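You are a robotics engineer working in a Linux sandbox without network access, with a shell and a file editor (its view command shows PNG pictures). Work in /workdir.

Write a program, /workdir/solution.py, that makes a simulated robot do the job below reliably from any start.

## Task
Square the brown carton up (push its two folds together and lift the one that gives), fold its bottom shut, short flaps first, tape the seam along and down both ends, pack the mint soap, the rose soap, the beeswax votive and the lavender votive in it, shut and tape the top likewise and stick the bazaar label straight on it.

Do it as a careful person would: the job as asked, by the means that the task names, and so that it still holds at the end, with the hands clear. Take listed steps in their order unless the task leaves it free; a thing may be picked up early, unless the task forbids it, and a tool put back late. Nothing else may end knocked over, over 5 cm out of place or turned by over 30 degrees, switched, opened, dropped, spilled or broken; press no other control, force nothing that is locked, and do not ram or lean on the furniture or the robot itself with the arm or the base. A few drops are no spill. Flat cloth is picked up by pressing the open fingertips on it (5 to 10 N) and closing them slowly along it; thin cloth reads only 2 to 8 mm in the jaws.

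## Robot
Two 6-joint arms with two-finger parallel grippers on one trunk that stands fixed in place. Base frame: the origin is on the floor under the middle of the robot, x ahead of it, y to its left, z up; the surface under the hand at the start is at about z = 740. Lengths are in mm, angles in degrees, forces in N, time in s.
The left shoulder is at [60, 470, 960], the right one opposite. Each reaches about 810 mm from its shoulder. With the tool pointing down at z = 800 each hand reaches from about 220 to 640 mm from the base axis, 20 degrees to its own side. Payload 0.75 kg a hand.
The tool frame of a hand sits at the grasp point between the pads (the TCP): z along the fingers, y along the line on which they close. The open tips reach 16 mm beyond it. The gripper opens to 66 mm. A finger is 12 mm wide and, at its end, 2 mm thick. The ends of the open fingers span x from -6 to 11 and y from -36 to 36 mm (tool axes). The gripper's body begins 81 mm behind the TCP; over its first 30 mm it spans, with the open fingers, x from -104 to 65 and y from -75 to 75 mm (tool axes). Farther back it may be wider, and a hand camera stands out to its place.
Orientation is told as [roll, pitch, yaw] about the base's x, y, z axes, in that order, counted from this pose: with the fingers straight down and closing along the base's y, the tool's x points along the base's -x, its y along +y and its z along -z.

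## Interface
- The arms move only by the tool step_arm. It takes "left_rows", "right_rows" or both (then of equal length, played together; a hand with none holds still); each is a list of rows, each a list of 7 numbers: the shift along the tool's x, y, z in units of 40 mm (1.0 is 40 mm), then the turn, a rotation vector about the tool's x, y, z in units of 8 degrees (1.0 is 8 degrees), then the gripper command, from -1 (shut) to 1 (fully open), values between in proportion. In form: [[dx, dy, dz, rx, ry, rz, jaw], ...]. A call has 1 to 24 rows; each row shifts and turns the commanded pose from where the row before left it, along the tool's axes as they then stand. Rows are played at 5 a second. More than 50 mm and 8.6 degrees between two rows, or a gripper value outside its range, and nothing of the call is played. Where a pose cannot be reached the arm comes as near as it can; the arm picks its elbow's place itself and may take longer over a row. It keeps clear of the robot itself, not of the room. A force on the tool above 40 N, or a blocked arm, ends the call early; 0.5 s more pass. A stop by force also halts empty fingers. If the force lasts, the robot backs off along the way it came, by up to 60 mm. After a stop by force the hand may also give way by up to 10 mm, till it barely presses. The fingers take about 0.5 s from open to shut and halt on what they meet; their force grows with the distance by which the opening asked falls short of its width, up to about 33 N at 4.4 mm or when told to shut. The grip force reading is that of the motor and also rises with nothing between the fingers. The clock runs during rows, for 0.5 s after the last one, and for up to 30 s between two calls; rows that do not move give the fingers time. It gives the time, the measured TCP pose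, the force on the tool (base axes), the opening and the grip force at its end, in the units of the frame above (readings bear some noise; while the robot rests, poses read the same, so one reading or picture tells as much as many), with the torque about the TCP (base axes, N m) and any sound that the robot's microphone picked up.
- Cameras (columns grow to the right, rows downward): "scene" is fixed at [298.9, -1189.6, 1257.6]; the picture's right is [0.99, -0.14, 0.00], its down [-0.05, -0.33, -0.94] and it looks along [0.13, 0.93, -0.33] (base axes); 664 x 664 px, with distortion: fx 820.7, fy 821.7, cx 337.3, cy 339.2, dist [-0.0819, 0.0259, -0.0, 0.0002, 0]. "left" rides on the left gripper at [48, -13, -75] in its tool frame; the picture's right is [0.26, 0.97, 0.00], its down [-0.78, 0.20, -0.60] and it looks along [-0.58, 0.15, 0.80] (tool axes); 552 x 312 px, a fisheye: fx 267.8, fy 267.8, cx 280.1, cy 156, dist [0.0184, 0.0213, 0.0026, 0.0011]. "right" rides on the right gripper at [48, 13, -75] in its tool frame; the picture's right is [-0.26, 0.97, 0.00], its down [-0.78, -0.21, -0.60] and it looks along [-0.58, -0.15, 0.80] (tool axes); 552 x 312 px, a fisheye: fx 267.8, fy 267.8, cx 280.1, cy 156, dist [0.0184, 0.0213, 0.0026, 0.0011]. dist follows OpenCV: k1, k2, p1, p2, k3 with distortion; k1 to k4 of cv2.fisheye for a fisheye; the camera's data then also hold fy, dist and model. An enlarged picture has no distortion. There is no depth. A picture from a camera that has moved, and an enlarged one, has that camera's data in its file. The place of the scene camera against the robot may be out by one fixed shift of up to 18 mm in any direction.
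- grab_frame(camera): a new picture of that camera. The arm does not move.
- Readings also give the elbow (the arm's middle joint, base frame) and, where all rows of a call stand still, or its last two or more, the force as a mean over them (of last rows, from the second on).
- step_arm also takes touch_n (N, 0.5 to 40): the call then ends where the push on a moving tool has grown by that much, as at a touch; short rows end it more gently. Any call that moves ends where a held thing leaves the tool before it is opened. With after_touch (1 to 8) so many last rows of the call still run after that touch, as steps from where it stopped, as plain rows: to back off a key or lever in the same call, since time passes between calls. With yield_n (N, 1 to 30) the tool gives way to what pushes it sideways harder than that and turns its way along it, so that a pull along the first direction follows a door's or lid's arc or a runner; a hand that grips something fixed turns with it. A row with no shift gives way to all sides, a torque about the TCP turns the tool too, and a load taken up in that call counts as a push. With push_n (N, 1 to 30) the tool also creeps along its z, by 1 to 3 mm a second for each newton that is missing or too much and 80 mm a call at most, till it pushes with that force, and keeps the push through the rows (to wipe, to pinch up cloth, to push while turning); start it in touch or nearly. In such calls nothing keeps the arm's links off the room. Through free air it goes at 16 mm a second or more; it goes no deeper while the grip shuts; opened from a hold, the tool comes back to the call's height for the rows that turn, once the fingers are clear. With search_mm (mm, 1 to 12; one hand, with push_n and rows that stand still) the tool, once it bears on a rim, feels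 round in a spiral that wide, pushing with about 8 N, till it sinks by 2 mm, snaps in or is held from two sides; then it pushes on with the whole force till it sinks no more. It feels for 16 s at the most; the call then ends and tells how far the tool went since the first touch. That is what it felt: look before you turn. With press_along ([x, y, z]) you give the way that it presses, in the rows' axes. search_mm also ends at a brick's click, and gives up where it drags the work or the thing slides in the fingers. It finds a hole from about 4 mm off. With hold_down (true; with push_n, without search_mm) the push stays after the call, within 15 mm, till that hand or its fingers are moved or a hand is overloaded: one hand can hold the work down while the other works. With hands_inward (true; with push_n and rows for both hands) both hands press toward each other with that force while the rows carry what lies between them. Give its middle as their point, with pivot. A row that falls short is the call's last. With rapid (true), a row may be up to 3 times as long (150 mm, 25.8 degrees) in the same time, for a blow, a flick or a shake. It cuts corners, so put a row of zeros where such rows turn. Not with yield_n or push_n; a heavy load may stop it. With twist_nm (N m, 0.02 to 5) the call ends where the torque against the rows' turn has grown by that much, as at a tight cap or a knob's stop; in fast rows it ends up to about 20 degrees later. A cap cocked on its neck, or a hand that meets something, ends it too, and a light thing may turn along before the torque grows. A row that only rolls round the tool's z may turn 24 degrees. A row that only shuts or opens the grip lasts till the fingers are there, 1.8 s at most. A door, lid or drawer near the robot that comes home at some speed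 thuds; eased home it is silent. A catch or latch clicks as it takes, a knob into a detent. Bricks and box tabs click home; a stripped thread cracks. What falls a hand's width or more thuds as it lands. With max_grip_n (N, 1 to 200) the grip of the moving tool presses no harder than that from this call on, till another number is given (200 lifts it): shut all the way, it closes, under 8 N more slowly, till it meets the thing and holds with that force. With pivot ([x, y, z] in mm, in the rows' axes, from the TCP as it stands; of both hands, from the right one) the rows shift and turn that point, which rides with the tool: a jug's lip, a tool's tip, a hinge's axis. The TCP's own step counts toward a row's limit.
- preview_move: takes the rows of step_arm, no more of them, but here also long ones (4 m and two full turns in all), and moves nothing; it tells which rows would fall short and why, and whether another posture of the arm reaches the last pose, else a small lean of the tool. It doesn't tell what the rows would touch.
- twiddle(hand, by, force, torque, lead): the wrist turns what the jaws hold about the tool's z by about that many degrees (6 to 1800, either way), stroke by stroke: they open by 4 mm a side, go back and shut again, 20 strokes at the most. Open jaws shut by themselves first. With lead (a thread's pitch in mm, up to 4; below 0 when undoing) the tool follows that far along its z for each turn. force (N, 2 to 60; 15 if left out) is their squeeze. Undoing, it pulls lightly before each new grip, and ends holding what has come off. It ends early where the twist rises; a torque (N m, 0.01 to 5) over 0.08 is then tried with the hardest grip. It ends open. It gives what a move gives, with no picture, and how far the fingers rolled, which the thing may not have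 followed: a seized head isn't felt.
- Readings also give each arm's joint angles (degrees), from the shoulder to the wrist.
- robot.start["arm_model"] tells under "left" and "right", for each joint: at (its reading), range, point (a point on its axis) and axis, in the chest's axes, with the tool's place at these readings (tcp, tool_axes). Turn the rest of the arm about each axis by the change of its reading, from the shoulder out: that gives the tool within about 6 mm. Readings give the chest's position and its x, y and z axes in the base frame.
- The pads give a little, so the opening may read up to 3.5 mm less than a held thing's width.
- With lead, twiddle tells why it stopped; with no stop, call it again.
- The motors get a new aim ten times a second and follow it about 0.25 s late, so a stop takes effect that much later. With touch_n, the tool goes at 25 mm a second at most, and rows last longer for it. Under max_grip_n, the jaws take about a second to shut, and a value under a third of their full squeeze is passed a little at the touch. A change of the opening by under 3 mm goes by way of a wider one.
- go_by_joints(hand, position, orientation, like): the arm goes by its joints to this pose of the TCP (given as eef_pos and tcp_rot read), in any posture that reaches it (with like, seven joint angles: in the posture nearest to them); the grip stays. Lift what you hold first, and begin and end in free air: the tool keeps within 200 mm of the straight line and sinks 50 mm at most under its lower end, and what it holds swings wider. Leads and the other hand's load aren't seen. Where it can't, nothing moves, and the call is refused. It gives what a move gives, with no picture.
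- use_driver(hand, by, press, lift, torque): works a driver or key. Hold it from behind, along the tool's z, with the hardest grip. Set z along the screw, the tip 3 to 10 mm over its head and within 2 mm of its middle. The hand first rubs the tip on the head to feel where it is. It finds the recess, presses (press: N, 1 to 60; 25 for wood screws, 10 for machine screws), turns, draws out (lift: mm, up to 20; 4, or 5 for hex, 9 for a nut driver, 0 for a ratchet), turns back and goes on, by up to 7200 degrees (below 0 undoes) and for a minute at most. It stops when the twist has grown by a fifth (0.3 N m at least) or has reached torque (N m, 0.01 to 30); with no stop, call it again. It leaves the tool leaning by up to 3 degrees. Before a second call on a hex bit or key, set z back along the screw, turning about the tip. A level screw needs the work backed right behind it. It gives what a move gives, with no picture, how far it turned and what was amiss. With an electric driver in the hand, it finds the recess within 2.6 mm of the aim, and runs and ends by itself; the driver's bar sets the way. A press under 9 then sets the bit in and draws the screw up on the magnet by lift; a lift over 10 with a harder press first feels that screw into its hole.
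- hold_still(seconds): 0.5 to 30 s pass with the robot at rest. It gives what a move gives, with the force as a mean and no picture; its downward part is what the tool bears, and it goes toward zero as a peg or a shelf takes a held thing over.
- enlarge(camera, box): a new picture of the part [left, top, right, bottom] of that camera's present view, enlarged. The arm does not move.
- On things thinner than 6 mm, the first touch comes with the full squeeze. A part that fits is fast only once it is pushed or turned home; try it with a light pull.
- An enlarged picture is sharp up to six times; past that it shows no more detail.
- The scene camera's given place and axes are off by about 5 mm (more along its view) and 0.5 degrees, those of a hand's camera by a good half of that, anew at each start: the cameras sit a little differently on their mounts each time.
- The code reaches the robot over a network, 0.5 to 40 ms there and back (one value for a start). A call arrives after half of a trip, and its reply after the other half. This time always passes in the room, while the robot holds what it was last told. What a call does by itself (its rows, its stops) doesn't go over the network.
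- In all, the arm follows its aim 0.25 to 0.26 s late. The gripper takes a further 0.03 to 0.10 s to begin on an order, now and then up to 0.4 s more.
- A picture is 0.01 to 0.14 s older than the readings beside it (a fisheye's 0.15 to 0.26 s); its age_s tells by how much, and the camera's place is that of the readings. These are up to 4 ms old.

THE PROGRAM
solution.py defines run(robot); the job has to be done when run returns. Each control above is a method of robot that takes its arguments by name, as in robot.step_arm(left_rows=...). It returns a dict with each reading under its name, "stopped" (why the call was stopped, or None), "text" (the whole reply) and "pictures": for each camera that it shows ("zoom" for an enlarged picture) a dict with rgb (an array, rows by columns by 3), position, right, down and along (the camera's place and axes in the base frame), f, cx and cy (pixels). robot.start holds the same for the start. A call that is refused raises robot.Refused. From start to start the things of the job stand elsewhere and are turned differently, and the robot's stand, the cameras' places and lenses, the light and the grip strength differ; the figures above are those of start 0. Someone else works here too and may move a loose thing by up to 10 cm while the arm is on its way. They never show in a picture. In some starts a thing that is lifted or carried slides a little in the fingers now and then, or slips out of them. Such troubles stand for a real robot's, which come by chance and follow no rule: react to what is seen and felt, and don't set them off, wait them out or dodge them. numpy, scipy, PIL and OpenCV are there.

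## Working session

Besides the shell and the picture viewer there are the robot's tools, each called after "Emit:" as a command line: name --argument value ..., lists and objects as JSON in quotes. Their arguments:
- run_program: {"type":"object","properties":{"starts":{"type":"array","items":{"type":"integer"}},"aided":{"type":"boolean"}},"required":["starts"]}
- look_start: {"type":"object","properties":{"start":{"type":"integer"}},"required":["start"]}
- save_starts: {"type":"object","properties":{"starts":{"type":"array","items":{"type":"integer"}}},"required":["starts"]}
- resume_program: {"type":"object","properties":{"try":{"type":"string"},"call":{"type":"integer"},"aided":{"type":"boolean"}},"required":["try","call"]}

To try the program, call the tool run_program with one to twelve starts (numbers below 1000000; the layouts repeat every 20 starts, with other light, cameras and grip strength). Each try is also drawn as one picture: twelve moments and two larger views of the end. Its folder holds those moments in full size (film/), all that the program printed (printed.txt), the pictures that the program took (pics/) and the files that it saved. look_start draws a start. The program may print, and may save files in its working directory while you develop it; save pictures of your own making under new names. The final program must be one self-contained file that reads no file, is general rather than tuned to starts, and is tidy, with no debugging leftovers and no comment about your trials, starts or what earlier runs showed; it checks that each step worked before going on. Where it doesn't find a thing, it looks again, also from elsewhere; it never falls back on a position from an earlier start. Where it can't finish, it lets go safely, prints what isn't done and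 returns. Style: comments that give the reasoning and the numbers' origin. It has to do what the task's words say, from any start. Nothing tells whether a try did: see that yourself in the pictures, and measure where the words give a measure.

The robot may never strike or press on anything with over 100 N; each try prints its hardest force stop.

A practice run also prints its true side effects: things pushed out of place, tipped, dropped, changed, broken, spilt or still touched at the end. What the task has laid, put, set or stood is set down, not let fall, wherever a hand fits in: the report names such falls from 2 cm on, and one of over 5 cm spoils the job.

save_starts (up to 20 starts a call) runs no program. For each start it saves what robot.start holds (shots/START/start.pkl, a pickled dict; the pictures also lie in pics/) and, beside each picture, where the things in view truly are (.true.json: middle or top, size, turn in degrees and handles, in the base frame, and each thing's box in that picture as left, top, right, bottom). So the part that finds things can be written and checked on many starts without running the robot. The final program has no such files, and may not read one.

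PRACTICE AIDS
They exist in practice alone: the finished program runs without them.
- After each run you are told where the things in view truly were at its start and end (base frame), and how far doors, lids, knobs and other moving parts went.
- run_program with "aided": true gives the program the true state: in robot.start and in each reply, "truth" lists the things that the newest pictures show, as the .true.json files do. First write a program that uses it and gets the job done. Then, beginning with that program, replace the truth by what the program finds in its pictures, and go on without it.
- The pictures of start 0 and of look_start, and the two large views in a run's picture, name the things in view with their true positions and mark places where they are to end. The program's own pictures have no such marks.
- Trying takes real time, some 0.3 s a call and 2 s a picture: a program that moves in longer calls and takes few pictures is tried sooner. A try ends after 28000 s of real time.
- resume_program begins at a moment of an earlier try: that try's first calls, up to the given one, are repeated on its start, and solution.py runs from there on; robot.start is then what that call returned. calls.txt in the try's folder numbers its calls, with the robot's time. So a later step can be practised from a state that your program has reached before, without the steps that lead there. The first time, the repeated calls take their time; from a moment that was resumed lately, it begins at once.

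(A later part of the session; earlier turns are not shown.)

Emit:
run_program --starts '[0,1,2,4,5,7,9,12,14,18]' --aided true

```text
start 0: the program ran to its end; ended at 2242 s after 1115 calls; force stops 0; side effects: none; picture: runs/087_start0/film.png
truly, at the start (base frame, mm): mint soap middle [352.0, 87.0, 753.0], turned 80.0 degrees; brown carton inside top [429.0, -99.0, 818.0], turned -97.0 degrees; rose soap middle [454.0, 107.0, 753.0], turned 168.0 degrees; beeswax votive middle [385.0, 200.0, 758.0], turned 64.0 degrees; lavender votive middle [567.0, 69.0, 758.0], turned 111.0 degrees; bazaar label middle [561.0, 187.0, 815.0], turned -75.0 degrees; brown carton back bottom flap middle [366.0, -242.0, 751.0], turned to 0.0 degrees (shut 90.0, open 0.0); brown carton front bottom flap middle [385.0, -93.0, 742.0], turned to 0.0 degrees (shut 90.0, open 0.0); brown carton left bottom flap middle [393.0, -59.0, 748.0], turned to 0.0 degrees (shut 90.0, open 0.0); brown carton right bottom flap middle [365.0, -277.0, 744.0], turned to -0.0 degrees (shut 90.0, open 0.0); brown carton back wall middle [454.0, -253.0, 751.0], turned to 178.0 degrees (shut 90.0, open 0.0); brown carton left wall middle [477.0, -70.0, 748.0], turned to 2.0 degrees (shut 90.0, open 0.0); brown carton right wall middle [449.0, -288.0, 744.0], turned to 2.0 degrees (shut 90.0, open 0.0); label feeder middle [586.0, 194.0, 777.0], turned -75.0 degrees; brown carton back top flap middle [542.0, -265.0, 751.0], turned to 0.0 degrees (shut 90.0, open 0.0); brown carton left top flap middle [562.0, -81.0, 748.0], turned to 0.0 degrees (shut 90.0, open 0.0)
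truly, at the end (base frame, mm): brown carton middle [441.0, -127.0, 792.0], turned -48.0 degrees; rose soap middle [399.0, -226.0, 760.0], turned 150.0 degrees; bazaar label middle [403.0, -165.0, 845.0], turned -139.0 degrees; brown carton back top flap middle [360.0, -209.0, 843.0], turned to 90.2 degrees (shut 90.0, open 0.0); brown carton right top flap middle [434.0, -237.0, 839.0], turned to 90.0 degrees (shut 90.0, open 0.0); brown carton back wall middle [331.0, -234.0, 792.0], turned to 92.6 degrees (shut 90.0, open 0.0); brown carton right wall middle [461.0, -264.0, 792.0], turned to 87.4 degrees (shut 90.0, open 0.0); red tape gun middle [522.0, -469.0, 769.0], turned 22.0 degrees; brown carton front top flap middle [413.0, -152.0, 843.0], turned to 90.3 degrees (shut 90.0, open 0.0); brown carton back bottom flap middle [360.0, -209.0, 742.0], turned to 90.0 degrees (shut 90.0, open 0.0); label feeder middle [586.0, 194.0, 777.0], turned -75.0 degrees; brown carton left wall middle [311.0, -97.0, 792.0], turned to 87.4 degrees (shut 90.0, open 0.0)
truly, parts that move: brown carton back bottom flap turns from 90 (shut) to 0 (open) degrees: 0 at the start, -2.9 to 90.4 on the way, 90 at the end; brown carton front bottom flap turns from 90 (shut) to 0 (open) degrees: 0 at the start, -1.5 to 90.4 on the way, 90 at the end; brown carton left bottom flap turns from 90 (shut) to 0 (open) degrees: 0 at the start, 0 to 171.8 on the way, 89.7 at the end; brown carton right bottom flap turns from 90 (shut) to 0 (open) degrees: -0 at the start, -0 to 170.2 on the way, 89.7 at the end; brown carton back wall turns from 90 (shut) to 0 (open) degrees: 178 at the start, 52.9 to 178 on the way, 92.6 at the end; brown carton left wall turns from 90 (shut) to 0 (open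) degrees: 2 at the start, 2 to 127.1 on the way, 87.4 at the end; brown carton right wall turns from 90 (shut) to 0 (open) degrees: 2 at the start, 2 to 127.1 on the way, 87.4 at the end; brown carton back top flap turns from 90 (shut) to 0 (open) degrees: 0 at the start, -48.3 to 90.3 on the way, 90.2 at the end

start 1: the program ran to its end; ended at 2285 s after 1162 calls; force stops 0; side effects: none; picture: runs/087_start1/film.png
truly, at the start (base frame, mm): brown carton middle [381.0, -147.0, 742.0], turned -97.0 degrees; mint soap middle [339.0, 46.0, 753.0], turned 58.0 degrees; brown carton inside top [337.0, -141.0, 818.0], turned -97.0 degrees; rose soap middle [600.0, -125.0, 753.0], turned 38.0 degrees; beeswax votive middle [461.0, 15.0, 758.0], turned 168.0 degrees; lavender votive middle [427.0, 91.0, 758.0], turned 20.0 degrees; bazaar label middle [571.0, 117.0, 815.0], turned -86.0 degrees; brown carton left wall middle [385.0, -112.0, 748.0], turned to 2.0 degrees (shut 90.0, open 0.0); brown carton back wall middle [363.0, -296.0, 751.0], turned to 178.0 degrees (shut 90.0, open 0.0); brown carton front bottom flap middle [293.0, -136.0, 742.0], turned to 0.0 degrees (shut 90.0, open 0.0); brown carton left bottom flap middle [301.0, -102.0, 748.0], turned to 0.0 degrees (shut 90.0, open 0.0); brown carton front top flap middle [469.0, -158.0, 742.0], turned to 0.0 degrees (shut 90.0, open 0.0); brown carton left top flap middle [470.0, -122.0, 748.0], turned to 0.0 degrees (shut 90.0, open 0.0); brown carton back bottom flap middle [274.0, -285.0, 751.0], turned to 0.0 degrees (shut 90.0, open 0.0); brown carton back top flap middle [451.0, -307.0, 751.0], turned to 0.0 degrees (shut 90.0, open 0.0); label feeder middle [597.0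, 119.0, 777.0], turned -86.0 degrees
truly, at the end (base frame, mm): brown carton middle [402.0, -70.0, 793.0], turned -52.0 degrees; mint soap middle [355.0, 63.0, 753.0], turned 167.0 degrees; bazaar label middle [362.0, -95.0, 881.0], turned -141.0 degrees; red tape gun middle [477.0, -496.0, 769.0], turned 14.0 degrees; brown carton back top flap middle [302.0, -153.0, 873.0], turned to 39.1 degrees (shut 90.0, open 0.0); brown carton right top flap middle [388.0, -177.0, 841.0], turned to 87.2 degrees (shut 90.0, open 0.0); brown carton right wall middle [412.0, -206.0, 792.0], turned to 88.8 degrees (shut 90.0, open 0.0); brown carton back wall middle [284.0, -168.0, 792.0], turned to 91.2 degrees (shut 90.0, open 0.0); brown carton left top flap middle [298.0, -60.0, 841.0], turned to 88.1 degrees (shut 90.0, open 0.0); brown carton front top flap middle [378.0, -89.0, 866.0], turned to 53.3 degrees (shut 90.0, open 0.0); brown carton left wall middle [273.0, -31.0, 792.0], turned to 88.8 degrees (shut 90.0, open 0.0); label feeder middle [597.0, 119.0, 777.0], turned -86.0 degrees
truly, parts that move: brown carton left wall turns from 90 (shut) to 0 (open) degrees: 2 at the start, 2 to 126.8 on the way, 88.8 at the end; brown carton back wall turns from 90 (shut) to 0 (open) degrees: 178 at the start, 53.2 to 178 on the way, 91.2 at the end; brown carton front bottom flap turns from 90 (shut) to 0 (open) degrees: 0 at the start, -1.5 to 90.3 on the way, 89.9 at the end; brown carton left bottom flap turns from 90 (shut) to 0 (open) degrees: 0 at the start, 0 to 169.5 on the way, 89.7 at the end; brown carton front top flap turns from 90 (shut) to 0 (open) degrees: 0 at the start, -59.5 to 90.3 on the way, 53.3 at the end; brown carton left top flap turns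 from 90 (shut) to 0 (open) degrees: 0 at the start, 0 to 161.9 on the way, 88.1 at the end; brown carton back bottom flap turns from 90 (shut) to 0 (open) degrees: 0 at the start, -7.9 to 90.4 on the way, 89.9 at the end; brown carton back top flap turns from 90 (shut) to 0 (open) degrees: 0 at the start, -51.7 to 70.9 on the way, 39.1 at the end

start 2: the program ran to its end; ended at 2090 s after 1138 calls; force stops 0; side effects: none; picture: runs/087_start2/film.png
truly, at the start (base frame, mm): mint soap middle [350.0, 62.0, 753.0], turned 69.0 degrees; brown carton inside top [445.0, -126.0, 818.0], turned -109.0 degrees; rose soap middle [384.0, 198.0, 753.0], turned 153.0 degrees; beeswax votive middle [492.0, 93.0, 758.0], turned -67.0 degrees; lavender votive middle [605.0, 75.0, 758.0], turned 20.0 degrees; bazaar label middle [592.0, 201.0, 815.0], turned -86.0 degrees; brown carton front bottom flap middle [403.0, -112.0, 742.0], turned to 0.0 degrees (shut 90.0, open 0.0); brown carton left bottom flap middle [418.0, -80.0, 748.0], turned to 0.0 degrees (shut 90.0, open 0.0); brown carton back bottom flap middle [355.0, -254.0, 751.0], turned to 0.0 degrees (shut 90.0, open 0.0); brown carton left wall middle [498.0, -107.0, 748.0], turned to 2.0 degrees (shut 90.0, open 0.0); brown carton right bottom flap middle [347.0, -288.0, 744.0], turned to -0.0 degrees (shut 90.0, open 0.0); brown carton back wall middle [439.0, -282.0, 751.0], turned to 178.0 degrees (shut 90.0, open 0.0); brown carton right wall middle [428.0, -316.0, 744.0], turned to 2.0 degrees (shut 90.0, open 0.0); brown carton left top flap middle [579.0, -134.0, 748.0], turned to 0.0 degrees (shut 90.0, open 0.0); brown carton front top flap middle [571.0, -169.0, 742.0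], turned to 0.0 degrees (shut 90.0, open 0.0); brown carton back top flap middle [523.0, -311.0, 751.0], turned to 0.0 degrees (shut 90.0, open 0.0)
truly, at the end (base frame, mm): brown carton middle [444.0, -127.0, 792.0], turned -46.0 degrees; bazaar label middle [407.0, -160.0, 845.0], turned -136.0 degrees; brown carton back top flap middle [365.0, -212.0, 843.0], turned to 90.2 degrees (shut 90.0, open 0.0); brown carton right top flap middle [441.0, -237.0, 839.0], turned to 90.0 degrees (shut 90.0, open 0.0); brown carton back wall middle [338.0, -238.0, 792.0], turned to 92.6 degrees (shut 90.0, open 0.0); brown carton right wall middle [468.0, -263.0, 792.0], turned to 87.4 degrees (shut 90.0, open 0.0); brown carton front top flap middle [417.0, -153.0, 843.0], turned to 90.3 degrees (shut 90.0, open 0.0); brown carton left top flap middle [341.0, -128.0, 839.0], turned to 90.0 degrees (shut 90.0, open 0.0); brown carton back bottom flap middle [365.0, -212.0, 742.0], turned to 90.0 degrees (shut 90.0, open 0.0); red tape gun middle [611.0, -488.0, 769.0], turned 5.0 degrees; label feeder middle [618.0, 203.0, 777.0], turned -86.0 degrees; brown carton left wall middle [314.0, -102.0, 792.0], turned to 87.4 degrees (shut 90.0, open 0.0)
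truly, parts that move: brown carton front bottom flap turns from 90 (shut) to 0 (open) degrees: 0 at the start, -1.5 to 90.4 on the way, 90 at the end; brown carton left bottom flap turns from 90 (shut) to 0 (open) degrees: 0 at the start, 0 to 168.7 on the way, 89.7 at the end; brown carton back bottom flap turns from 90 (shut) to 0 (open) degrees: 0 at the start, -2.1 to 90.4 on the way, 90 at the end; brown carton left wall turns from 90 (shut) to 0 (open) degrees: 2 at the start, 2 to 128.4 on the way, 87.4 at the end; brown carton right bottom flap turns from 90 (shut) to 0 (open) degrees: -0 at the start, -0 to 167.7 on the way, 89.7 at the end; brown carton back wall turns from 90 (shut) to 0 (open) degrees: 178 at the start, 51.6 to 178 on the way, 92.6 at the end; brown carton right wall turns from 90 (shut) to 0 (open) degrees: 2 at the start, 2 to 128.4 on the way, 87.4 at the end; brown carton left top flap turns from 90 (shut) to 0 (open) degrees: 0 at the start, 0 to 171.1 on the way, 90 at the end

start 4: the program ran to its end; ended at 2194 s after 1208 calls; force stops 0; side effects: none; picture: runs/087_start4/film.png
truly, at the start (base frame, mm): brown carton middle [424.0, -181.0, 742.0], turned -81.0 degrees; mint soap middle [400.0, 5.0, 753.0], turned -169.0 degrees; brown carton inside top [379.0, -188.0, 818.0], turned -81.0 degrees; rose soap middle [498.0, 144.0, 753.0], turned 17.0 degrees; beeswax votive middle [362.0, 176.0, 758.0], turned 75.0 degrees; lavender votive middle [588.0, -55.0, 758.0], turned 166.0 degrees; bazaar label middle [591.0, 126.0, 815.0], turned -84.0 degrees; brown carton left bottom flap middle [334.0, -159.0, 748.0], turned to 0.0 degrees (shut 90.0, open 0.0); brown carton front bottom flap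 middle [336.0, -194.0, 742.0], turned to 0.0 degrees (shut 90.0, open 0.0); brown carton left wall middle [418.0, -146.0, 748.0], turned to 2.0 degrees (shut 90.0, open 0.0); brown carton back bottom flap middle [358.0, -342.0, 751.0], turned to 0.0 degrees (shut 90.0, open 0.0); brown carton back wall middle [446.0, -329.0, 751.0], turned to 178.0 degrees (shut 90.0, open 0.0); brown carton right bottom flap middle [367.0, -377.0, 744.0], turned to -0.0 degrees (shut 90.0, open 0.0); brown carton left top flap middle [502.0, -134.0, 748.0], turned to 0.0 degrees (shut 90.0, open 0.0); brown carton front top flap middle [511.0, -168.0, 742.0], turned to 0.0 degrees (shut 90.0, open 0.0); brown carton back top flap middle [534.0, -316.0, 751.0], turned to 0.0 degrees (shut 90.0, open 0.0)
truly, at the end (base frame, mm): brown carton middle [468.0, -129.0, 792.0], turned -49.0 degrees; bazaar label middle [434.0, -166.0, 845.0], turned -139.0 degrees; brown carton back top flap middle [386.0, -210.0, 843.0], turned to 90.2 degrees (shut 90.0, open 0.0); brown carton right top flap middle [461.0, -238.0, 839.0], turned to 90.0 degrees (shut 90.0, open 0.0); brown carton back wall middle [358.0, -235.0, 792.0], turned to 92.5 degrees (shut 90.0, open 0.0); brown carton right wall middle [487.0, -266.0, 792.0], turned to 87.5 degrees (shut 90.0, open 0.0); brown carton front top flap middle [440.0, -154.0, 843.0], turned to 90.3 degrees (shut 90.0, open 0.0); brown carton left top flap middle [365.0, -126.0, 839.0], turned to 90.0 degrees (shut 90.0, open 0.0); brown carton back bottom flap middle [386.0, -210.0, 742.0], turned to 90.0 degrees (shut 90.0, open 0.0); red tape gun middle [561.0, -495.0, 769.0], turned 10.0 degrees; brown carton left wall middle [339.0, -98.0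, 792.0], turned to 87.5 degrees (shut 90.0, open 0.0); brown carton front bottom flap middle [440.0, -154.0, 742.0], turned to 90.0 degrees (shut 90.0, open 0.0); brown carton left bottom flap middle [365.0, -126.0, 745.0], turned to 89.7 degrees (shut 90.0, open 0.0)
truly, parts that move: brown carton left bottom flap turns from 90 (shut) to 0 (open) degrees: 0 at the start, 0 to 167.8 on the way, 89.7 at the end; brown carton front bottom flap turns from 90 (shut) to 0 (open) degrees: 0 at the start, -1.5 to 90.3 on the way, 90 at the end; brown carton left wall turns from 90 (shut) to 0 (open) degrees: 2 at the start, 2 to 126.5 on the way, 87.5 at the end; brown carton back bottom flap turns from 90 (shut) to 0 (open) degrees: 0 at the start, -1.9 to 90.4 on the way, 90 at the end; brown carton back wall turns from 90 (shut) to 0 (open) degrees: 178 at the start, 53.5 to 178 on the way, 92.5 at the end; brown carton right bottom flap turns from 90 (shut) to 0 (open) degrees: -0 at the start, -0 to 166.4 on the way, 89.7 at the end; brown carton left top flap turns from 90 (shut) to 0 (open) degrees: 0 at the start, 0 to 170.6 on the way, 90 at the end; brown carton front top flap turns from 90 (shut) to 0 (open) degrees: 0 at the start, -35.7 to 90.4 on the way, 90.3 at the end

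start 5: the program ran to its end; ended at 2273 s after 1204 calls; force stops 0; side effects: none; picture: runs/087_start5/film.png
truly, at the start (base frame, mm): brown carton middle [430.0, -169.0, 742.0], turned -91.0 degrees; mint soap middle [305.0, 54.0, 753.0], turned 81.0 degrees; brown carton inside top [386.0, -168.0, 818.0], turned -91.0 degrees; rose soap middle [446.0, 185.0, 753.0], turned 91.0 degrees; beeswax votive middle [422.0, 37.0, 758.0], turned -78.0 degrees; lavender votive middle [557.0, -18.0, 758.0], turned 31.0 degrees; bazaar label middle [574.0, 112.0, 815.0], turned -99.0 degrees; brown carton left bottom flap middle [346.0, -132.0, 748.0], turned to 0.0 degrees (shut 90.0, open 0.0); brown carton front bottom flap middle [341.0, -167.0, 742.0], turned to 0.0 degrees (shut 90.0, open 0.0); brown carton left wall middle [431.0, -134.0, 748.0], turned to 2.0 degrees (shut 90.0, open 0.0); brown carton back bottom flap middle [338.0, -317.0, 751.0], turned to 0.0 degrees (shut 90.0, open 0.0); brown carton left top flap middle [516.0, -136.0, 748.0], turned to 0.0 degrees (shut 90.0, open 0.0); brown carton back wall middle [426.0, -319.0, 751.0], turned to 178.0 degrees (shut 90.0, open 0.0); brown carton front top flap middle [519.0, -172.0, 742.0], turned to 0.0 degrees (shut 90.0, open 0.0); label feeder middle [599.0, 108.0, 777.0], turned -99.0 degrees; brown carton right bottom flap middle [341.0, -352.0, 744.0], turned to -0.0 degrees (shut 90.0, open 0.0)
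truly, at the end (base frame, mm): brown carton middle [445.0, -125.0, 792.0], turned -49.0 degrees; rose soap middle [395.0, 62.0, 753.0], turned 166.0 degrees; bazaar label middle [408.0, -160.0, 845.0], turned -140.0 degrees; brown carton back top flap middle [362.0, -206.0, 843.0], turned to 90.2 degrees (shut 90.0, open 0.0); brown carton right top flap middle [436.0, -235.0, 839.0], turned to 90.0 degrees (shut 90.0, open 0.0); brown carton back wall middle [333.0, -231.0, 792.0], turned to 92.5 degrees (shut 90.0, open 0.0); brown carton right wall middle [462.0, -263.0, 792.0], turned to 87.5 degrees (shut 90.0, open 0.0); brown carton front top flap middle [416.0, -150.0, 843.0], turned to 90.3 degrees (shut 90.0, open 0.0); red tape gun middle [543.0, -502.0, 769.0], turned 11.0 degrees; brown carton left top flap middle [342.0, -121.0, 839.0], turned to 90.0 degrees (shut 90.0, open 0.0); brown carton back bottom flap middle [362.0, -206.0, 742.0], turned to 90.0 degrees (shut 90.0, open 0.0); brown carton left wall middle [315.0, -94.0, 792.0], turned to 87.5 degrees (shut 90.0, open 0.0); label feeder middle [599.0, 108.0, 777.0], turned -99.0 degrees
truly, parts that move: brown carton left bottom flap turns from 90 (shut) to 0 (open) degrees: 0 at the start, -0.1 to 164.9 on the way, 89.7 at the end; brown carton front bottom flap turns from 90 (shut) to 0 (open) degrees: 0 at the start, -1.5 to 90.4 on the way, 90 at the end; brown carton left wall turns from 90 (shut) to 0 (open) degrees: 2 at the start, 2 to 126.8 on the way, 87.5 at the end; brown carton back bottom flap turns from 90 (shut) to 0 (open) degrees: 0 at the start, -2.6 to 90.4 on the way, 90 at the end; brown carton left top flap turns from 90 (shut) to 0 (open) degrees: 0 at the start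, 0 to 171 on the way, 90 at the end; brown carton back wall turns from 90 (shut) to 0 (open) degrees: 178 at the start, 53.2 to 178 on the way, 92.5 at the end; brown carton front top flap turns from 90 (shut) to 0 (open) degrees: 0 at the start, -34.4 to 90.4 on the way, 90.3 at the end; brown carton right bottom flap turns from 90 (shut) to 0 (open) degrees: -0 at the start, -0 to 165.1 on the way, 89.7 at the end

start 7: the program ran to its end; ended at 2037 s after 1059 calls; force stops 0; side effects: none; picture: runs/087_start7/film.png
truly, at the start (base frame, mm): brown carton middle [423.0, -139.0, 742.0], turned -78.0 degrees; mint soap middle [397.0, 140.0, 753.0], turned -68.0 degrees; brown carton inside top [379.0, -148.0, 818.0], turned -78.0 degrees; rose soap middle [605.0, 219.0, 753.0], turned 108.0 degrees; beeswax votive middle [394.0, 236.0, 758.0], turned -138.0 degrees; lavender votive middle [431.0, 33.0, 758.0], turned -157.0 degrees; bazaar label middle [535.0, 99.0, 815.0], turned -101.0 degrees; brown carton left bottom flap middle [333.0, -122.0, 748.0], turned to 0.0 degrees (shut 90.0, open 0.0); brown carton front bottom flap middle [336.0, -157.0, 742.0], turned to 0.0 degrees (shut 90.0, open 0.0); brown carton left wall middle [416.0, -105.0, 748.0], turned to 2.0 degrees (shut 90.0, open 0.0); brown carton back bottom flap middle [367.0, -304.0, 751.0], turned to 0.0 degrees (shut 90.0, open 0.0); brown carton back wall middle [454.0, -286.0, 751.0], turned to 178.0 degrees (shut 90.0, open 0.0); brown carton left top flap middle [499.0, -87.0, 748.0], turned to 0.0 degrees (shut 90.0, open 0.0); brown carton front top flap middle [510.0, -121.0, 742.0], turned to 0.0 degrees (shut 90.0, open 0.0); brown carton back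 top flap middle [541.0, -267.0, 751.0], turned to 0.0 degrees (shut 90.0, open 0.0); label feeder middle [560.0, 94.0, 777.0], turned -101.0 degrees
truly, at the end (base frame, mm): brown carton middle [435.0, -117.0, 792.0], turned -47.0 degrees; mint soap middle [380.0, -133.0, 759.0], turned 152.0 degrees; bazaar label middle [402.0, -153.0, 845.0], turned -136.0 degrees; brown carton back top flap middle [355.0, -201.0, 843.0], turned to 90.3 degrees (shut 90.0, open 0.0); brown carton right top flap middle [430.0, -226.0, 839.0], turned to 90.0 degrees (shut 90.0, open 0.0); brown carton back wall middle [327.0, -227.0, 792.0], turned to 92.4 degrees (shut 90.0, open 0.0); brown carton right wall middle [457.0, -253.0, 792.0], turned to 87.6 degrees (shut 90.0, open 0.0); red tape gun middle [535.0, -479.0, 769.0], turned 2.0 degrees; brown carton front top flap middle [407.0, -143.0, 843.0], turned to 90.3 degrees (shut 90.0, open 0.0); brown carton left top flap middle [331.0, -117.0, 839.0], turned to 90.0 degrees (shut 90.0, open 0.0); brown carton back bottom flap middle [355.0, -201.0, 742.0], turned to 90.0 degrees (shut 90.0, open 0.0); label feeder middle [560.0, 94.0, 777.0], turned -101.0 degrees; brown carton left wall middle [304.0, -91.0, 792.0], turned to 87.6 degrees (shut 90.0, open 0.0); brown carton front bottom flap middle [407.0, -143.0, 742.0], turned to 90.0 degrees (shut 90.0, open 0.0); brown carton left bottom flap middle [331.0, -117.0, 745.0], turned to 89.7 degrees (shut 90.0, open 0.0)
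truly, parts that move: brown carton left bottom flap turns from 90 (shut) to 0 (open) degrees: 0 at the start, 0 to 169.8 on the way, 89.7 at the end; brown carton front bottom flap turns from 90 (shut) to 0 (open) degrees: 0 at the start, -1.5 to 90.4 on the way, 90 at the end; brown carton left wall turns from 90 (shut) to 0 (open) degrees: 2 at the start, 2 to 126.3 on the way, 87.6 at the end; brown carton back bottom flap turns from 90 (shut) to 0 (open) degrees: 0 at the start, -2.5 to 90.4 on the way, 90 at the end; brown carton back wall turns from 90 (shut) to 0 (open) degrees: 178 at the start, 53.7 to 178 on the way, 92.4 at the end; brown carton left top flap turns from 90 (shut) to 0 (open) degrees: 0 at the start, 0 to 170.8 on the way, 90 at the end; brown carton front top flap turns from 90 (shut) to 0 (open) degrees: 0 at the start, -33.6 to 90.4 on the way, 90.3 at the end; brown carton back top flap turns from 90 (shut) to 0 (open) degrees: 0 at the start, -45.9 to 90.4 on the way, 90.3 at the end

start 9: the program ran to its end; ended at 1116 s after 585 calls; force stops 1, the hardest at 40 N; side effects: bazaar carton back bottom is still touched; bazaar carton front bottom is still touched; bazaar gun is still touched; picture: runs/087_start9/film.png
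truly, at the start (base frame, mm): brown carton middle [346.0, -242.0, 742.0], turned -87.0 degrees; mint soap middle [367.0, 30.0, 753.0], turned -105.0 degrees; brown carton inside top [302.0, -244.0, 818.0], turned -87.0 degrees; rose soap middle [467.0, 64.0, 753.0], turned 93.0 degrees; beeswax votive middle [345.0, 120.0, 758.0], turned -22.0 degrees; lavender votive middle [355.0, -53.0, 758.0], turned 12.0 degrees; bazaar label middle [586.0, -47.0, 815.0], turned -85.0 degrees; brown carton left wall middle [345.0, -207.0, 748.0], turned to 2.0 degrees (shut 90.0, open 0.0); brown carton left bottom flap middle [260.0, -211.0, 748.0], turned to 0.0 degrees (shut 90.0, open 0.0); brown carton left top flap middle [430.0, -203.0, 748.0], turned to 0.0 degrees (shut 90.0, open 0.0); brown carton front bottom flap middle [258.0, -246.0, 742.0], turned to 0.0 degrees (shut 90.0, open 0.0); brown carton front top flap middle [435.0, -238.0, 742.0], turned to 0.0 degrees (shut 90.0, open 0.0); brown carton back wall middle [353.0, -392.0, 751.0], turned to 178.0 degrees (shut 90.0, open 0.0); brown carton back bottom flap middle [264.0, -396.0, 751.0], turned to 0.0 degrees (shut 90.0, open 0.0); brown carton back top flap middle [442.0, -388.0, 751.0], turned to 0.0 degrees (shut 90.0, open 0.0); label feeder middle [612.0, -44.0, 777.0], turned -85.0 degrees
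truly, at the end (base frame, mm): brown carton middle [337.0, -249.0, 866.0], turned -47.0 degrees; mint soap middle [367.0, 32.0, 753.0], turned -104.0 degrees; brown carton inside top [394.0, -197.0, 911.0], turned -47.0 degrees; rose soap middle [467.0, 64.0, 753.0], turned 93.0 degrees; beeswax votive middle [345.0, 120.0, 758.0], turned -22.0 degrees; lavender votive middle [288.0, 56.0, 758.0], turned 9.0 degrees; bazaar label middle [586.0, -47.0, 815.0], turned -85.0 degrees; brown carton left bottom flap middle [344.0, -146.0, 913.0], turned to 90.3 degrees (shut 90.0, open 0.0); red tape gun middle [464.0, -606.0, 836.0], turned 25.0 degrees; brown carton left wall middle [320.0, -117.0, 866.0], turned to 87.7 degrees (shut 90.0, open 0.0); brown carton front bottom flap middle [365.0, -223.0, 917.0], turned to 90.3 degrees (shut 90.0, open 0.0); brown carton back bottom flap middle [426.0, -175.0, 917.0], turned to 90.3 degrees (shut 90.0, open 0.0); brown carton back wall middle [454.0, -149.0, 866.0], turned to 92.3 degrees (shut 90.0, open 0.0); brown carton left top flap middle [320.0, -117.0, 781.0], turned to -0.0 degrees (shut 90.0, open 0.0); brown carton front top flap middle [339.0, -248.0, 778.0], turned to 2.7 degrees (shut 90.0, open 0.0); brown carton back top flap middle [454.0, -149.0, 778.0], turned to -0.3 degrees (shut 90.0, open 0.0)
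truly, parts that move: brown carton left wall turns from 90 (shut) to 0 (open) degrees: 2 at the start, 2 to 124.8 on the way, 87.7 at the end; brown carton left bottom flap turns from 90 (shut) to 0 (open) degrees: 0 at the start, -0.5 to 165.5 on the way, 90.3 at the end; brown carton left top flap turns from 90 (shut) to 0 (open) degrees: 0 at the start, 0 to 0 on the way, -0 at the end; brown carton front bottom flap turns from 90 (shut) to 0 (open) degrees: 0 at the start, -1.5 to 90.3 on the way, 90.3 at the end; brown carton front top flap turns from 90 (shut) to 0 (open) degrees: 0 at the start, -2.1 to 15.3 on the way, 2.7 at the end; brown carton back wall turns from 90 (shut) to 0 (open) degrees: 178 at the start, 55.2 to 178 on the way, 92.3 at the end; brown carton back bottom flap turns from 90 (shut) to 0 (open) degrees: 0 at the start, -6.4 to 90.4 on the way, 90.3 at the end; brown carton back top flap turns from 90 (shut) to 0 (open) degrees: 0 at the start, -1.8 to 3.4 on the way, -0.3 at the end

start 12: the program ran to its end; ended at 2438 s after 1156 calls; force stops 0; side effects: none; picture: runs/087_start12/film.png
truly, at the start (base frame, mm): brown carton middle [460.0, -100.0, 742.0], turned -90.0 degrees; mint soap middle [523.0, 79.0, 753.0], turned 117.0 degrees; brown carton inside top [415.0, -100.0, 818.0], turned -90.0 degrees; rose soap middle [494.0, 236.0, 753.0], turned -41.0 degrees; beeswax votive middle [345.0, 150.0, 758.0], turned 126.0 degrees; lavender votive middle [619.0, 51.0, 758.0], turned 103.0 degrees; bazaar label middle [625.0, 170.0, 815.0], turned -90.0 degrees; brown carton left bottom flap middle [375.0, -65.0, 748.0], turned to 0.0 degrees (shut 90.0, open 0.0); brown carton front bottom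 flap middle [371.0, -100.0, 742.0], turned to 0.0 degrees (shut 90.0, open 0.0); brown carton left wall middle [460.0, -65.0, 748.0], turned to 2.0 degrees (shut 90.0, open 0.0); brown carton back bottom flap middle [371.0, -250.0, 751.0], turned to 0.0 degrees (shut 90.0, open 0.0); brown carton back wall middle [460.0, -250.0, 751.0], turned to 178.0 degrees (shut 90.0, open 0.0); brown carton left top flap middle [545.0, -65.0, 748.0], turned to 0.0 degrees (shut 90.0, open 0.0); brown carton front top flap middle [549.0, -100.0, 742.0], turned to 0.0 degrees (shut 90.0, open 0.0); brown carton back top flap middle [549.0, -250.0, 751.0], turned to 0.0 degrees (shut 90.0, open 0.0); label feeder middle [651.0, 170.0, 777.0], turned -90.0 degrees
truly, at the end (base frame, mm): brown carton middle [467.0, -140.0, 792.0], turned -47.0 degrees; bazaar label middle [625.0, 170.0, 815.0], turned -90.0 degrees; label feeder middle [651.0, 170.0, 777.0], turned -90.0 degrees; leaflet middle [859.0, 40.0, 873.0], turned -90.0 degrees; brown carton back top flap middle [386.0, -222.0, 843.0], turned to 90.3 degrees (shut 90.0, open 0.0); brown carton right top flap middle [462.0, -249.0, 839.0], turned to 90.4 degrees (shut 90.0, open 0.0); brown carton back wall middle [358.0, -248.0, 792.0], turned to 92.1 degrees (shut 90.0, open 0.0); brown carton right wall middle [488.0, -276.0, 792.0], turned to 87.9 degrees (shut 90.0, open 0.0); red tape gun middle [509.0, -502.0, 769.0], turned 10.0 degrees; brown carton front top flap middle [439.0, -166.0, 843.0], turned to 90.3 degrees (shut 90.0, open 0.0); brown carton left top flap middle [364.0, -139.0, 839.0], turned to 90.4 degrees (shut 90.0, open 0.0); brown carton back bottom flap middle [386.0, -222.0, 742.0], turned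 to 90.0 degrees (shut 90.0, open 0.0); brown carton left wall middle [337.0, -112.0, 792.0], turned to 87.9 degrees (shut 90.0, open 0.0); brown carton front bottom flap middle [439.0, -166.0, 742.0], turned to 90.0 degrees (shut 90.0, open 0.0); brown carton left bottom flap middle [364.0, -139.0, 745.0], turned to 89.7 degrees (shut 90.0, open 0.0)
truly, parts that move: brown carton left bottom flap turns from 90 (shut) to 0 (open) degrees: 0 at the start, 0 to 169.7 on the way, 89.7 at the end; brown carton front bottom flap turns from 90 (shut) to 0 (open) degrees: 0 at the start, -1.7 to 90.4 on the way, 90 at the end; brown carton left wall turns from 90 (shut) to 0 (open) degrees: 2 at the start, 2 to 127.9 on the way, 87.9 at the end; brown carton back bottom flap turns from 90 (shut) to 0 (open) degrees: 0 at the start, -2.4 to 90.3 on the way, 90 at the end; brown carton back wall turns from 90 (shut) to 0 (open) degrees: 178 at the start, 52.1 to 178 on the way, 92.1 at the end; brown carton left top flap turns from 90 (shut) to 0 (open) degrees: 0 at the start, 0 to 165.4 on the way, 90.4 at the end; brown carton front top flap turns from 90 (shut) to 0 (open) degrees: 0 at the start, -28.9 to 90.4 on the way, 90.3 at the end; brown carton back top flap turns from 90 (shut) to 0 (open) degrees: 0 at the start, -49.6 to 90.4 on the way, 90.3 at the end

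start 14: the program ran to its end; ended at 2180 s after 1123 calls; force stops 0; side effects: none; picture: runs/087_start14/film.png
truly, at the start (base frame, mm): brown carton middle [486.0, -129.0, 742.0], turned -82.0 degrees; mint soap middle [468.0, 55.0, 753.0], turned 26.0 degrees; brown carton inside top [442.0, -135.0, 818.0], turned -82.0 degrees; rose soap middle [546.0, 148.0, 753.0], turned 175.0 degrees; beeswax votive middle [348.0, 116.0, 758.0], turned 92.0 degrees; lavender votive middle [439.0, 173.0, 758.0], turned 180.0 degrees; bazaar label middle [642.0, 61.0, 815.0], turned -65.0 degrees; brown carton front bottom flap middle [398.0, -141.0, 742.0], turned to 0.0 degrees (shut 90.0, open 0.0); brown carton left bottom flap middle [397.0, -106.0, 748.0], turned to 0.0 degrees (shut 90.0, open 0.0); brown carton back bottom flap middle [420.0, -290.0, 751.0], turned to 0.0 degrees (shut 90.0, open 0.0); brown carton left wall middle [481.0, -94.0, 748.0], turned to 2.0 degrees (shut 90.0, open 0.0); brown carton right bottom flap middle [429.0, -324.0, 744.0], turned to -0.0 degrees (shut 90.0, open 0.0); brown carton back wall middle [508.0, -277.0, 751.0], turned to 178.0 degrees (shut 90.0, open 0.0); brown carton right wall middle [513.0, -312.0, 744.0], turned to 2.0 degrees (shut 90.0, open 0.0); brown carton left top flap middle [565.0, -82.0, 748.0], turned to 0.0 degrees (shut 90.0, open 0.0); brown carton front top flap middle [574.0, -116.0, 742.0], turned to 0.0 degrees (shut 90.0, open 0.0)
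truly, at the end (base frame, mm): brown carton middle [452.0, -138.0, 792.0], turned -46.0 degrees; bazaar label middle [642.0, 61.0, 815.0], turned -65.0 degrees; label feeder middle [666.0, 72.0, 777.0], turned -65.0 degrees; brown carton front top flap middle [424.0, -164.0, 843.0], turned to 90.4 degrees (shut 90.0, open 0.0); brown carton left top flap middle [347.0, -139.0, 839.0], turned to 90.8 degrees (shut 90.0, open 0.0); brown carton left wall middle [320.0, -112.0, 792.0], turned to 88.9 degrees (shut 90.0, open 0.0); brown carton right top flap middle [448.0, -245.0, 839.0], turned to 90.7 degrees (shut 90.0, open 0.0); brown carton back top flap middle [371.0, -220.0, 843.0], turned to 90.3 degrees (shut 90.0, open 0.0); brown carton right wall middle [475.0, -273.0, 792.0], turned to 88.9 degrees (shut 90.0, open 0.0); brown carton back bottom flap middle [371.0, -220.0, 742.0], turned to 90.0 degrees (shut 90.0, open 0.0); brown carton back wall middle [343.0, -247.0, 792.0], turned to 91.1 degrees (shut 90.0, open 0.0); red tape gun middle [488.0, -494.0, 769.0], turned 17.0 degrees; leaflet middle [903.0, -1.0, 873.0], turned -91.0 degrees
truly, parts that move: brown carton front bottom flap turns from 90 (shut) to 0 (open) degrees: 0 at the start, -1.5 to 90.3 on the way, 90 at the end; brown carton left bottom flap turns from 90 (shut) to 0 (open) degrees: 0 at the start, 0 to 164.5 on the way, 89.7 at the end; brown carton back bottom flap turns from 90 (shut) to 0 (open) degrees: 0 at the start, -2.1 to 90.4 on the way, 90 at the end; brown carton left wall turns from 90 (shut) to 0 (open) degrees: 2 at the start, 2 to 127.8 on the way, 88.9 at the end; brown carton right bottom flap turns from 90 (shut) to 0 (open) degrees: -0 at the start, -0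 to 171.6 on the way, 89.7 at the end; brown carton back wall turns from 90 (shut) to 0 (open) degrees: 178 at the start, 52.2 to 178 on the way, 91.1 at the end; brown carton right wall turns from 90 (shut) to 0 (open) degrees: 2 at the start, 2 to 127.8 on the way, 88.9 at the end; brown carton left top flap turns from 90 (shut) to 0 (open) degrees: 0 at the start, 0 to 164 on the way, 90.8 at the end

start 18: the program ran to its end; ended at 2099 s after 1104 calls; force stops 0; side effects: none; picture: runs/087_start18/film.png
truly, at the start (base frame, mm): brown carton middle [393.0, -150.0, 742.0], turned -86.0 degrees; mint soap middle [375.0, 32.0, 753.0], turned 33.0 degrees; brown carton inside top [348.0, -153.0, 818.0], turned -86.0 degrees; rose soap middle [478.0, 136.0, 753.0], turned -128.0 degrees; beeswax votive middle [554.0, 19.0, 758.0], turned -124.0 degrees; lavender votive middle [617.0, -90.0, 758.0], turned 57.0 degrees; bazaar label middle [586.0, 134.0, 815.0], turned -86.0 degrees; brown carton left wall middle [390.0, -115.0, 748.0], turned to 2.0 degrees (shut 90.0, open 0.0); brown carton left bottom flap middle [306.0, -121.0, 748.0], turned to 0.0 degrees (shut 90.0, open 0.0); brown carton front bottom flap middle [304.0, -156.0, 742.0], turned to 0.0 degrees (shut 90.0, open 0.0); brown carton left top flap middle [475.0, -109.0, 748.0], turned to 0.0 degrees (shut 90.0, open 0.0); brown carton front top flap middle [481.0, -144.0, 742.0], turned to 0.0 degrees (shut 90.0, open 0.0); brown carton back wall middle [403.0, -300.0, 751.0], turned to 178.0 degrees (shut 90.0, open 0.0); brown carton back bottom flap middle [315.0, -306.0, 751.0], turned to 0.0 degrees (shut 90.0, open 0.0); brown carton back top flap middle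 [492.0, -293.0, 751.0], turned to 0.0 degrees (shut 90.0, open 0.0); brown carton right wall middle [406.0, -335.0, 744.0], turned to 2.0 degrees (shut 90.0, open 0.0)
truly, at the end (base frame, mm): brown carton middle [440.0, -128.0, 792.0], turned -52.0 degrees; bazaar label middle [401.0, -164.0, 845.0], turned -142.0 degrees; brown carton right top flap middle [425.0, -236.0, 839.0], turned to 90.0 degrees (shut 90.0, open 0.0); brown carton back top flap middle [352.0, -203.0, 843.0], turned to 90.2 degrees (shut 90.0, open 0.0); brown carton back wall middle [322.0, -226.0, 792.0], turned to 92.3 degrees (shut 90.0, open 0.0); brown carton right wall middle [449.0, -266.0, 792.0], turned to 87.7 degrees (shut 90.0, open 0.0); brown carton front top flap middle [410.0, -151.0, 843.0], turned to 90.3 degrees (shut 90.0, open 0.0); brown carton left top flap middle [337.0, -118.0, 839.0], turned to 90.0 degrees (shut 90.0, open 0.0); brown carton back bottom flap middle [352.0, -203.0, 742.0], turned to 90.0 degrees (shut 90.0, open 0.0); red tape gun middle [569.0, -530.0, 769.0], turned 3.0 degrees; brown carton left wall middle [312.0, -89.0, 792.0], turned to 87.7 degrees (shut 90.0, open 0.0); label feeder middle [612.0, 136.0, 777.0], turned -86.0 degrees
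truly, parts that move: brown carton left wall turns from 90 (shut) to 0 (open) degrees: 2 at the start, 2 to 125.8 on the way, 87.7 at the end; brown carton left bottom flap turns from 90 (shut) to 0 (open) degrees: 0 at the start, 0 to 165.1 on the way, 89.7 at the end; brown carton front bottom flap turns from 90 (shut) to 0 (open) degrees: 0 at the start, -1.5 to 90.3 on the way, 90 at the end; brown carton left top flap turns from 90 (shut) to 0 (open) degrees: 0 at the start, 0 to 170.3 on the way, 90 at the end; brown carton front top flap turns from 90 (shut) to 0 (open) degrees: 0 at the start, -34.3 to 90.4 on the way, 90.3 at the end; brown carton back wall turns from 90 (shut) to 0 (open) degrees: 178 at the start, 54.2 to 178 on the way, 92.3 at the end; brown carton back bottom flap turns from 90 (shut) to 0 (open) degrees: 0 at the start, -6.2 to 90.4 on the way, 90 at the end; brown carton back top flap turns from 90 (shut) to 0 (open) degrees: 0 at the start, -51.4 to 90.4 on the way, 90.2 at the end
```

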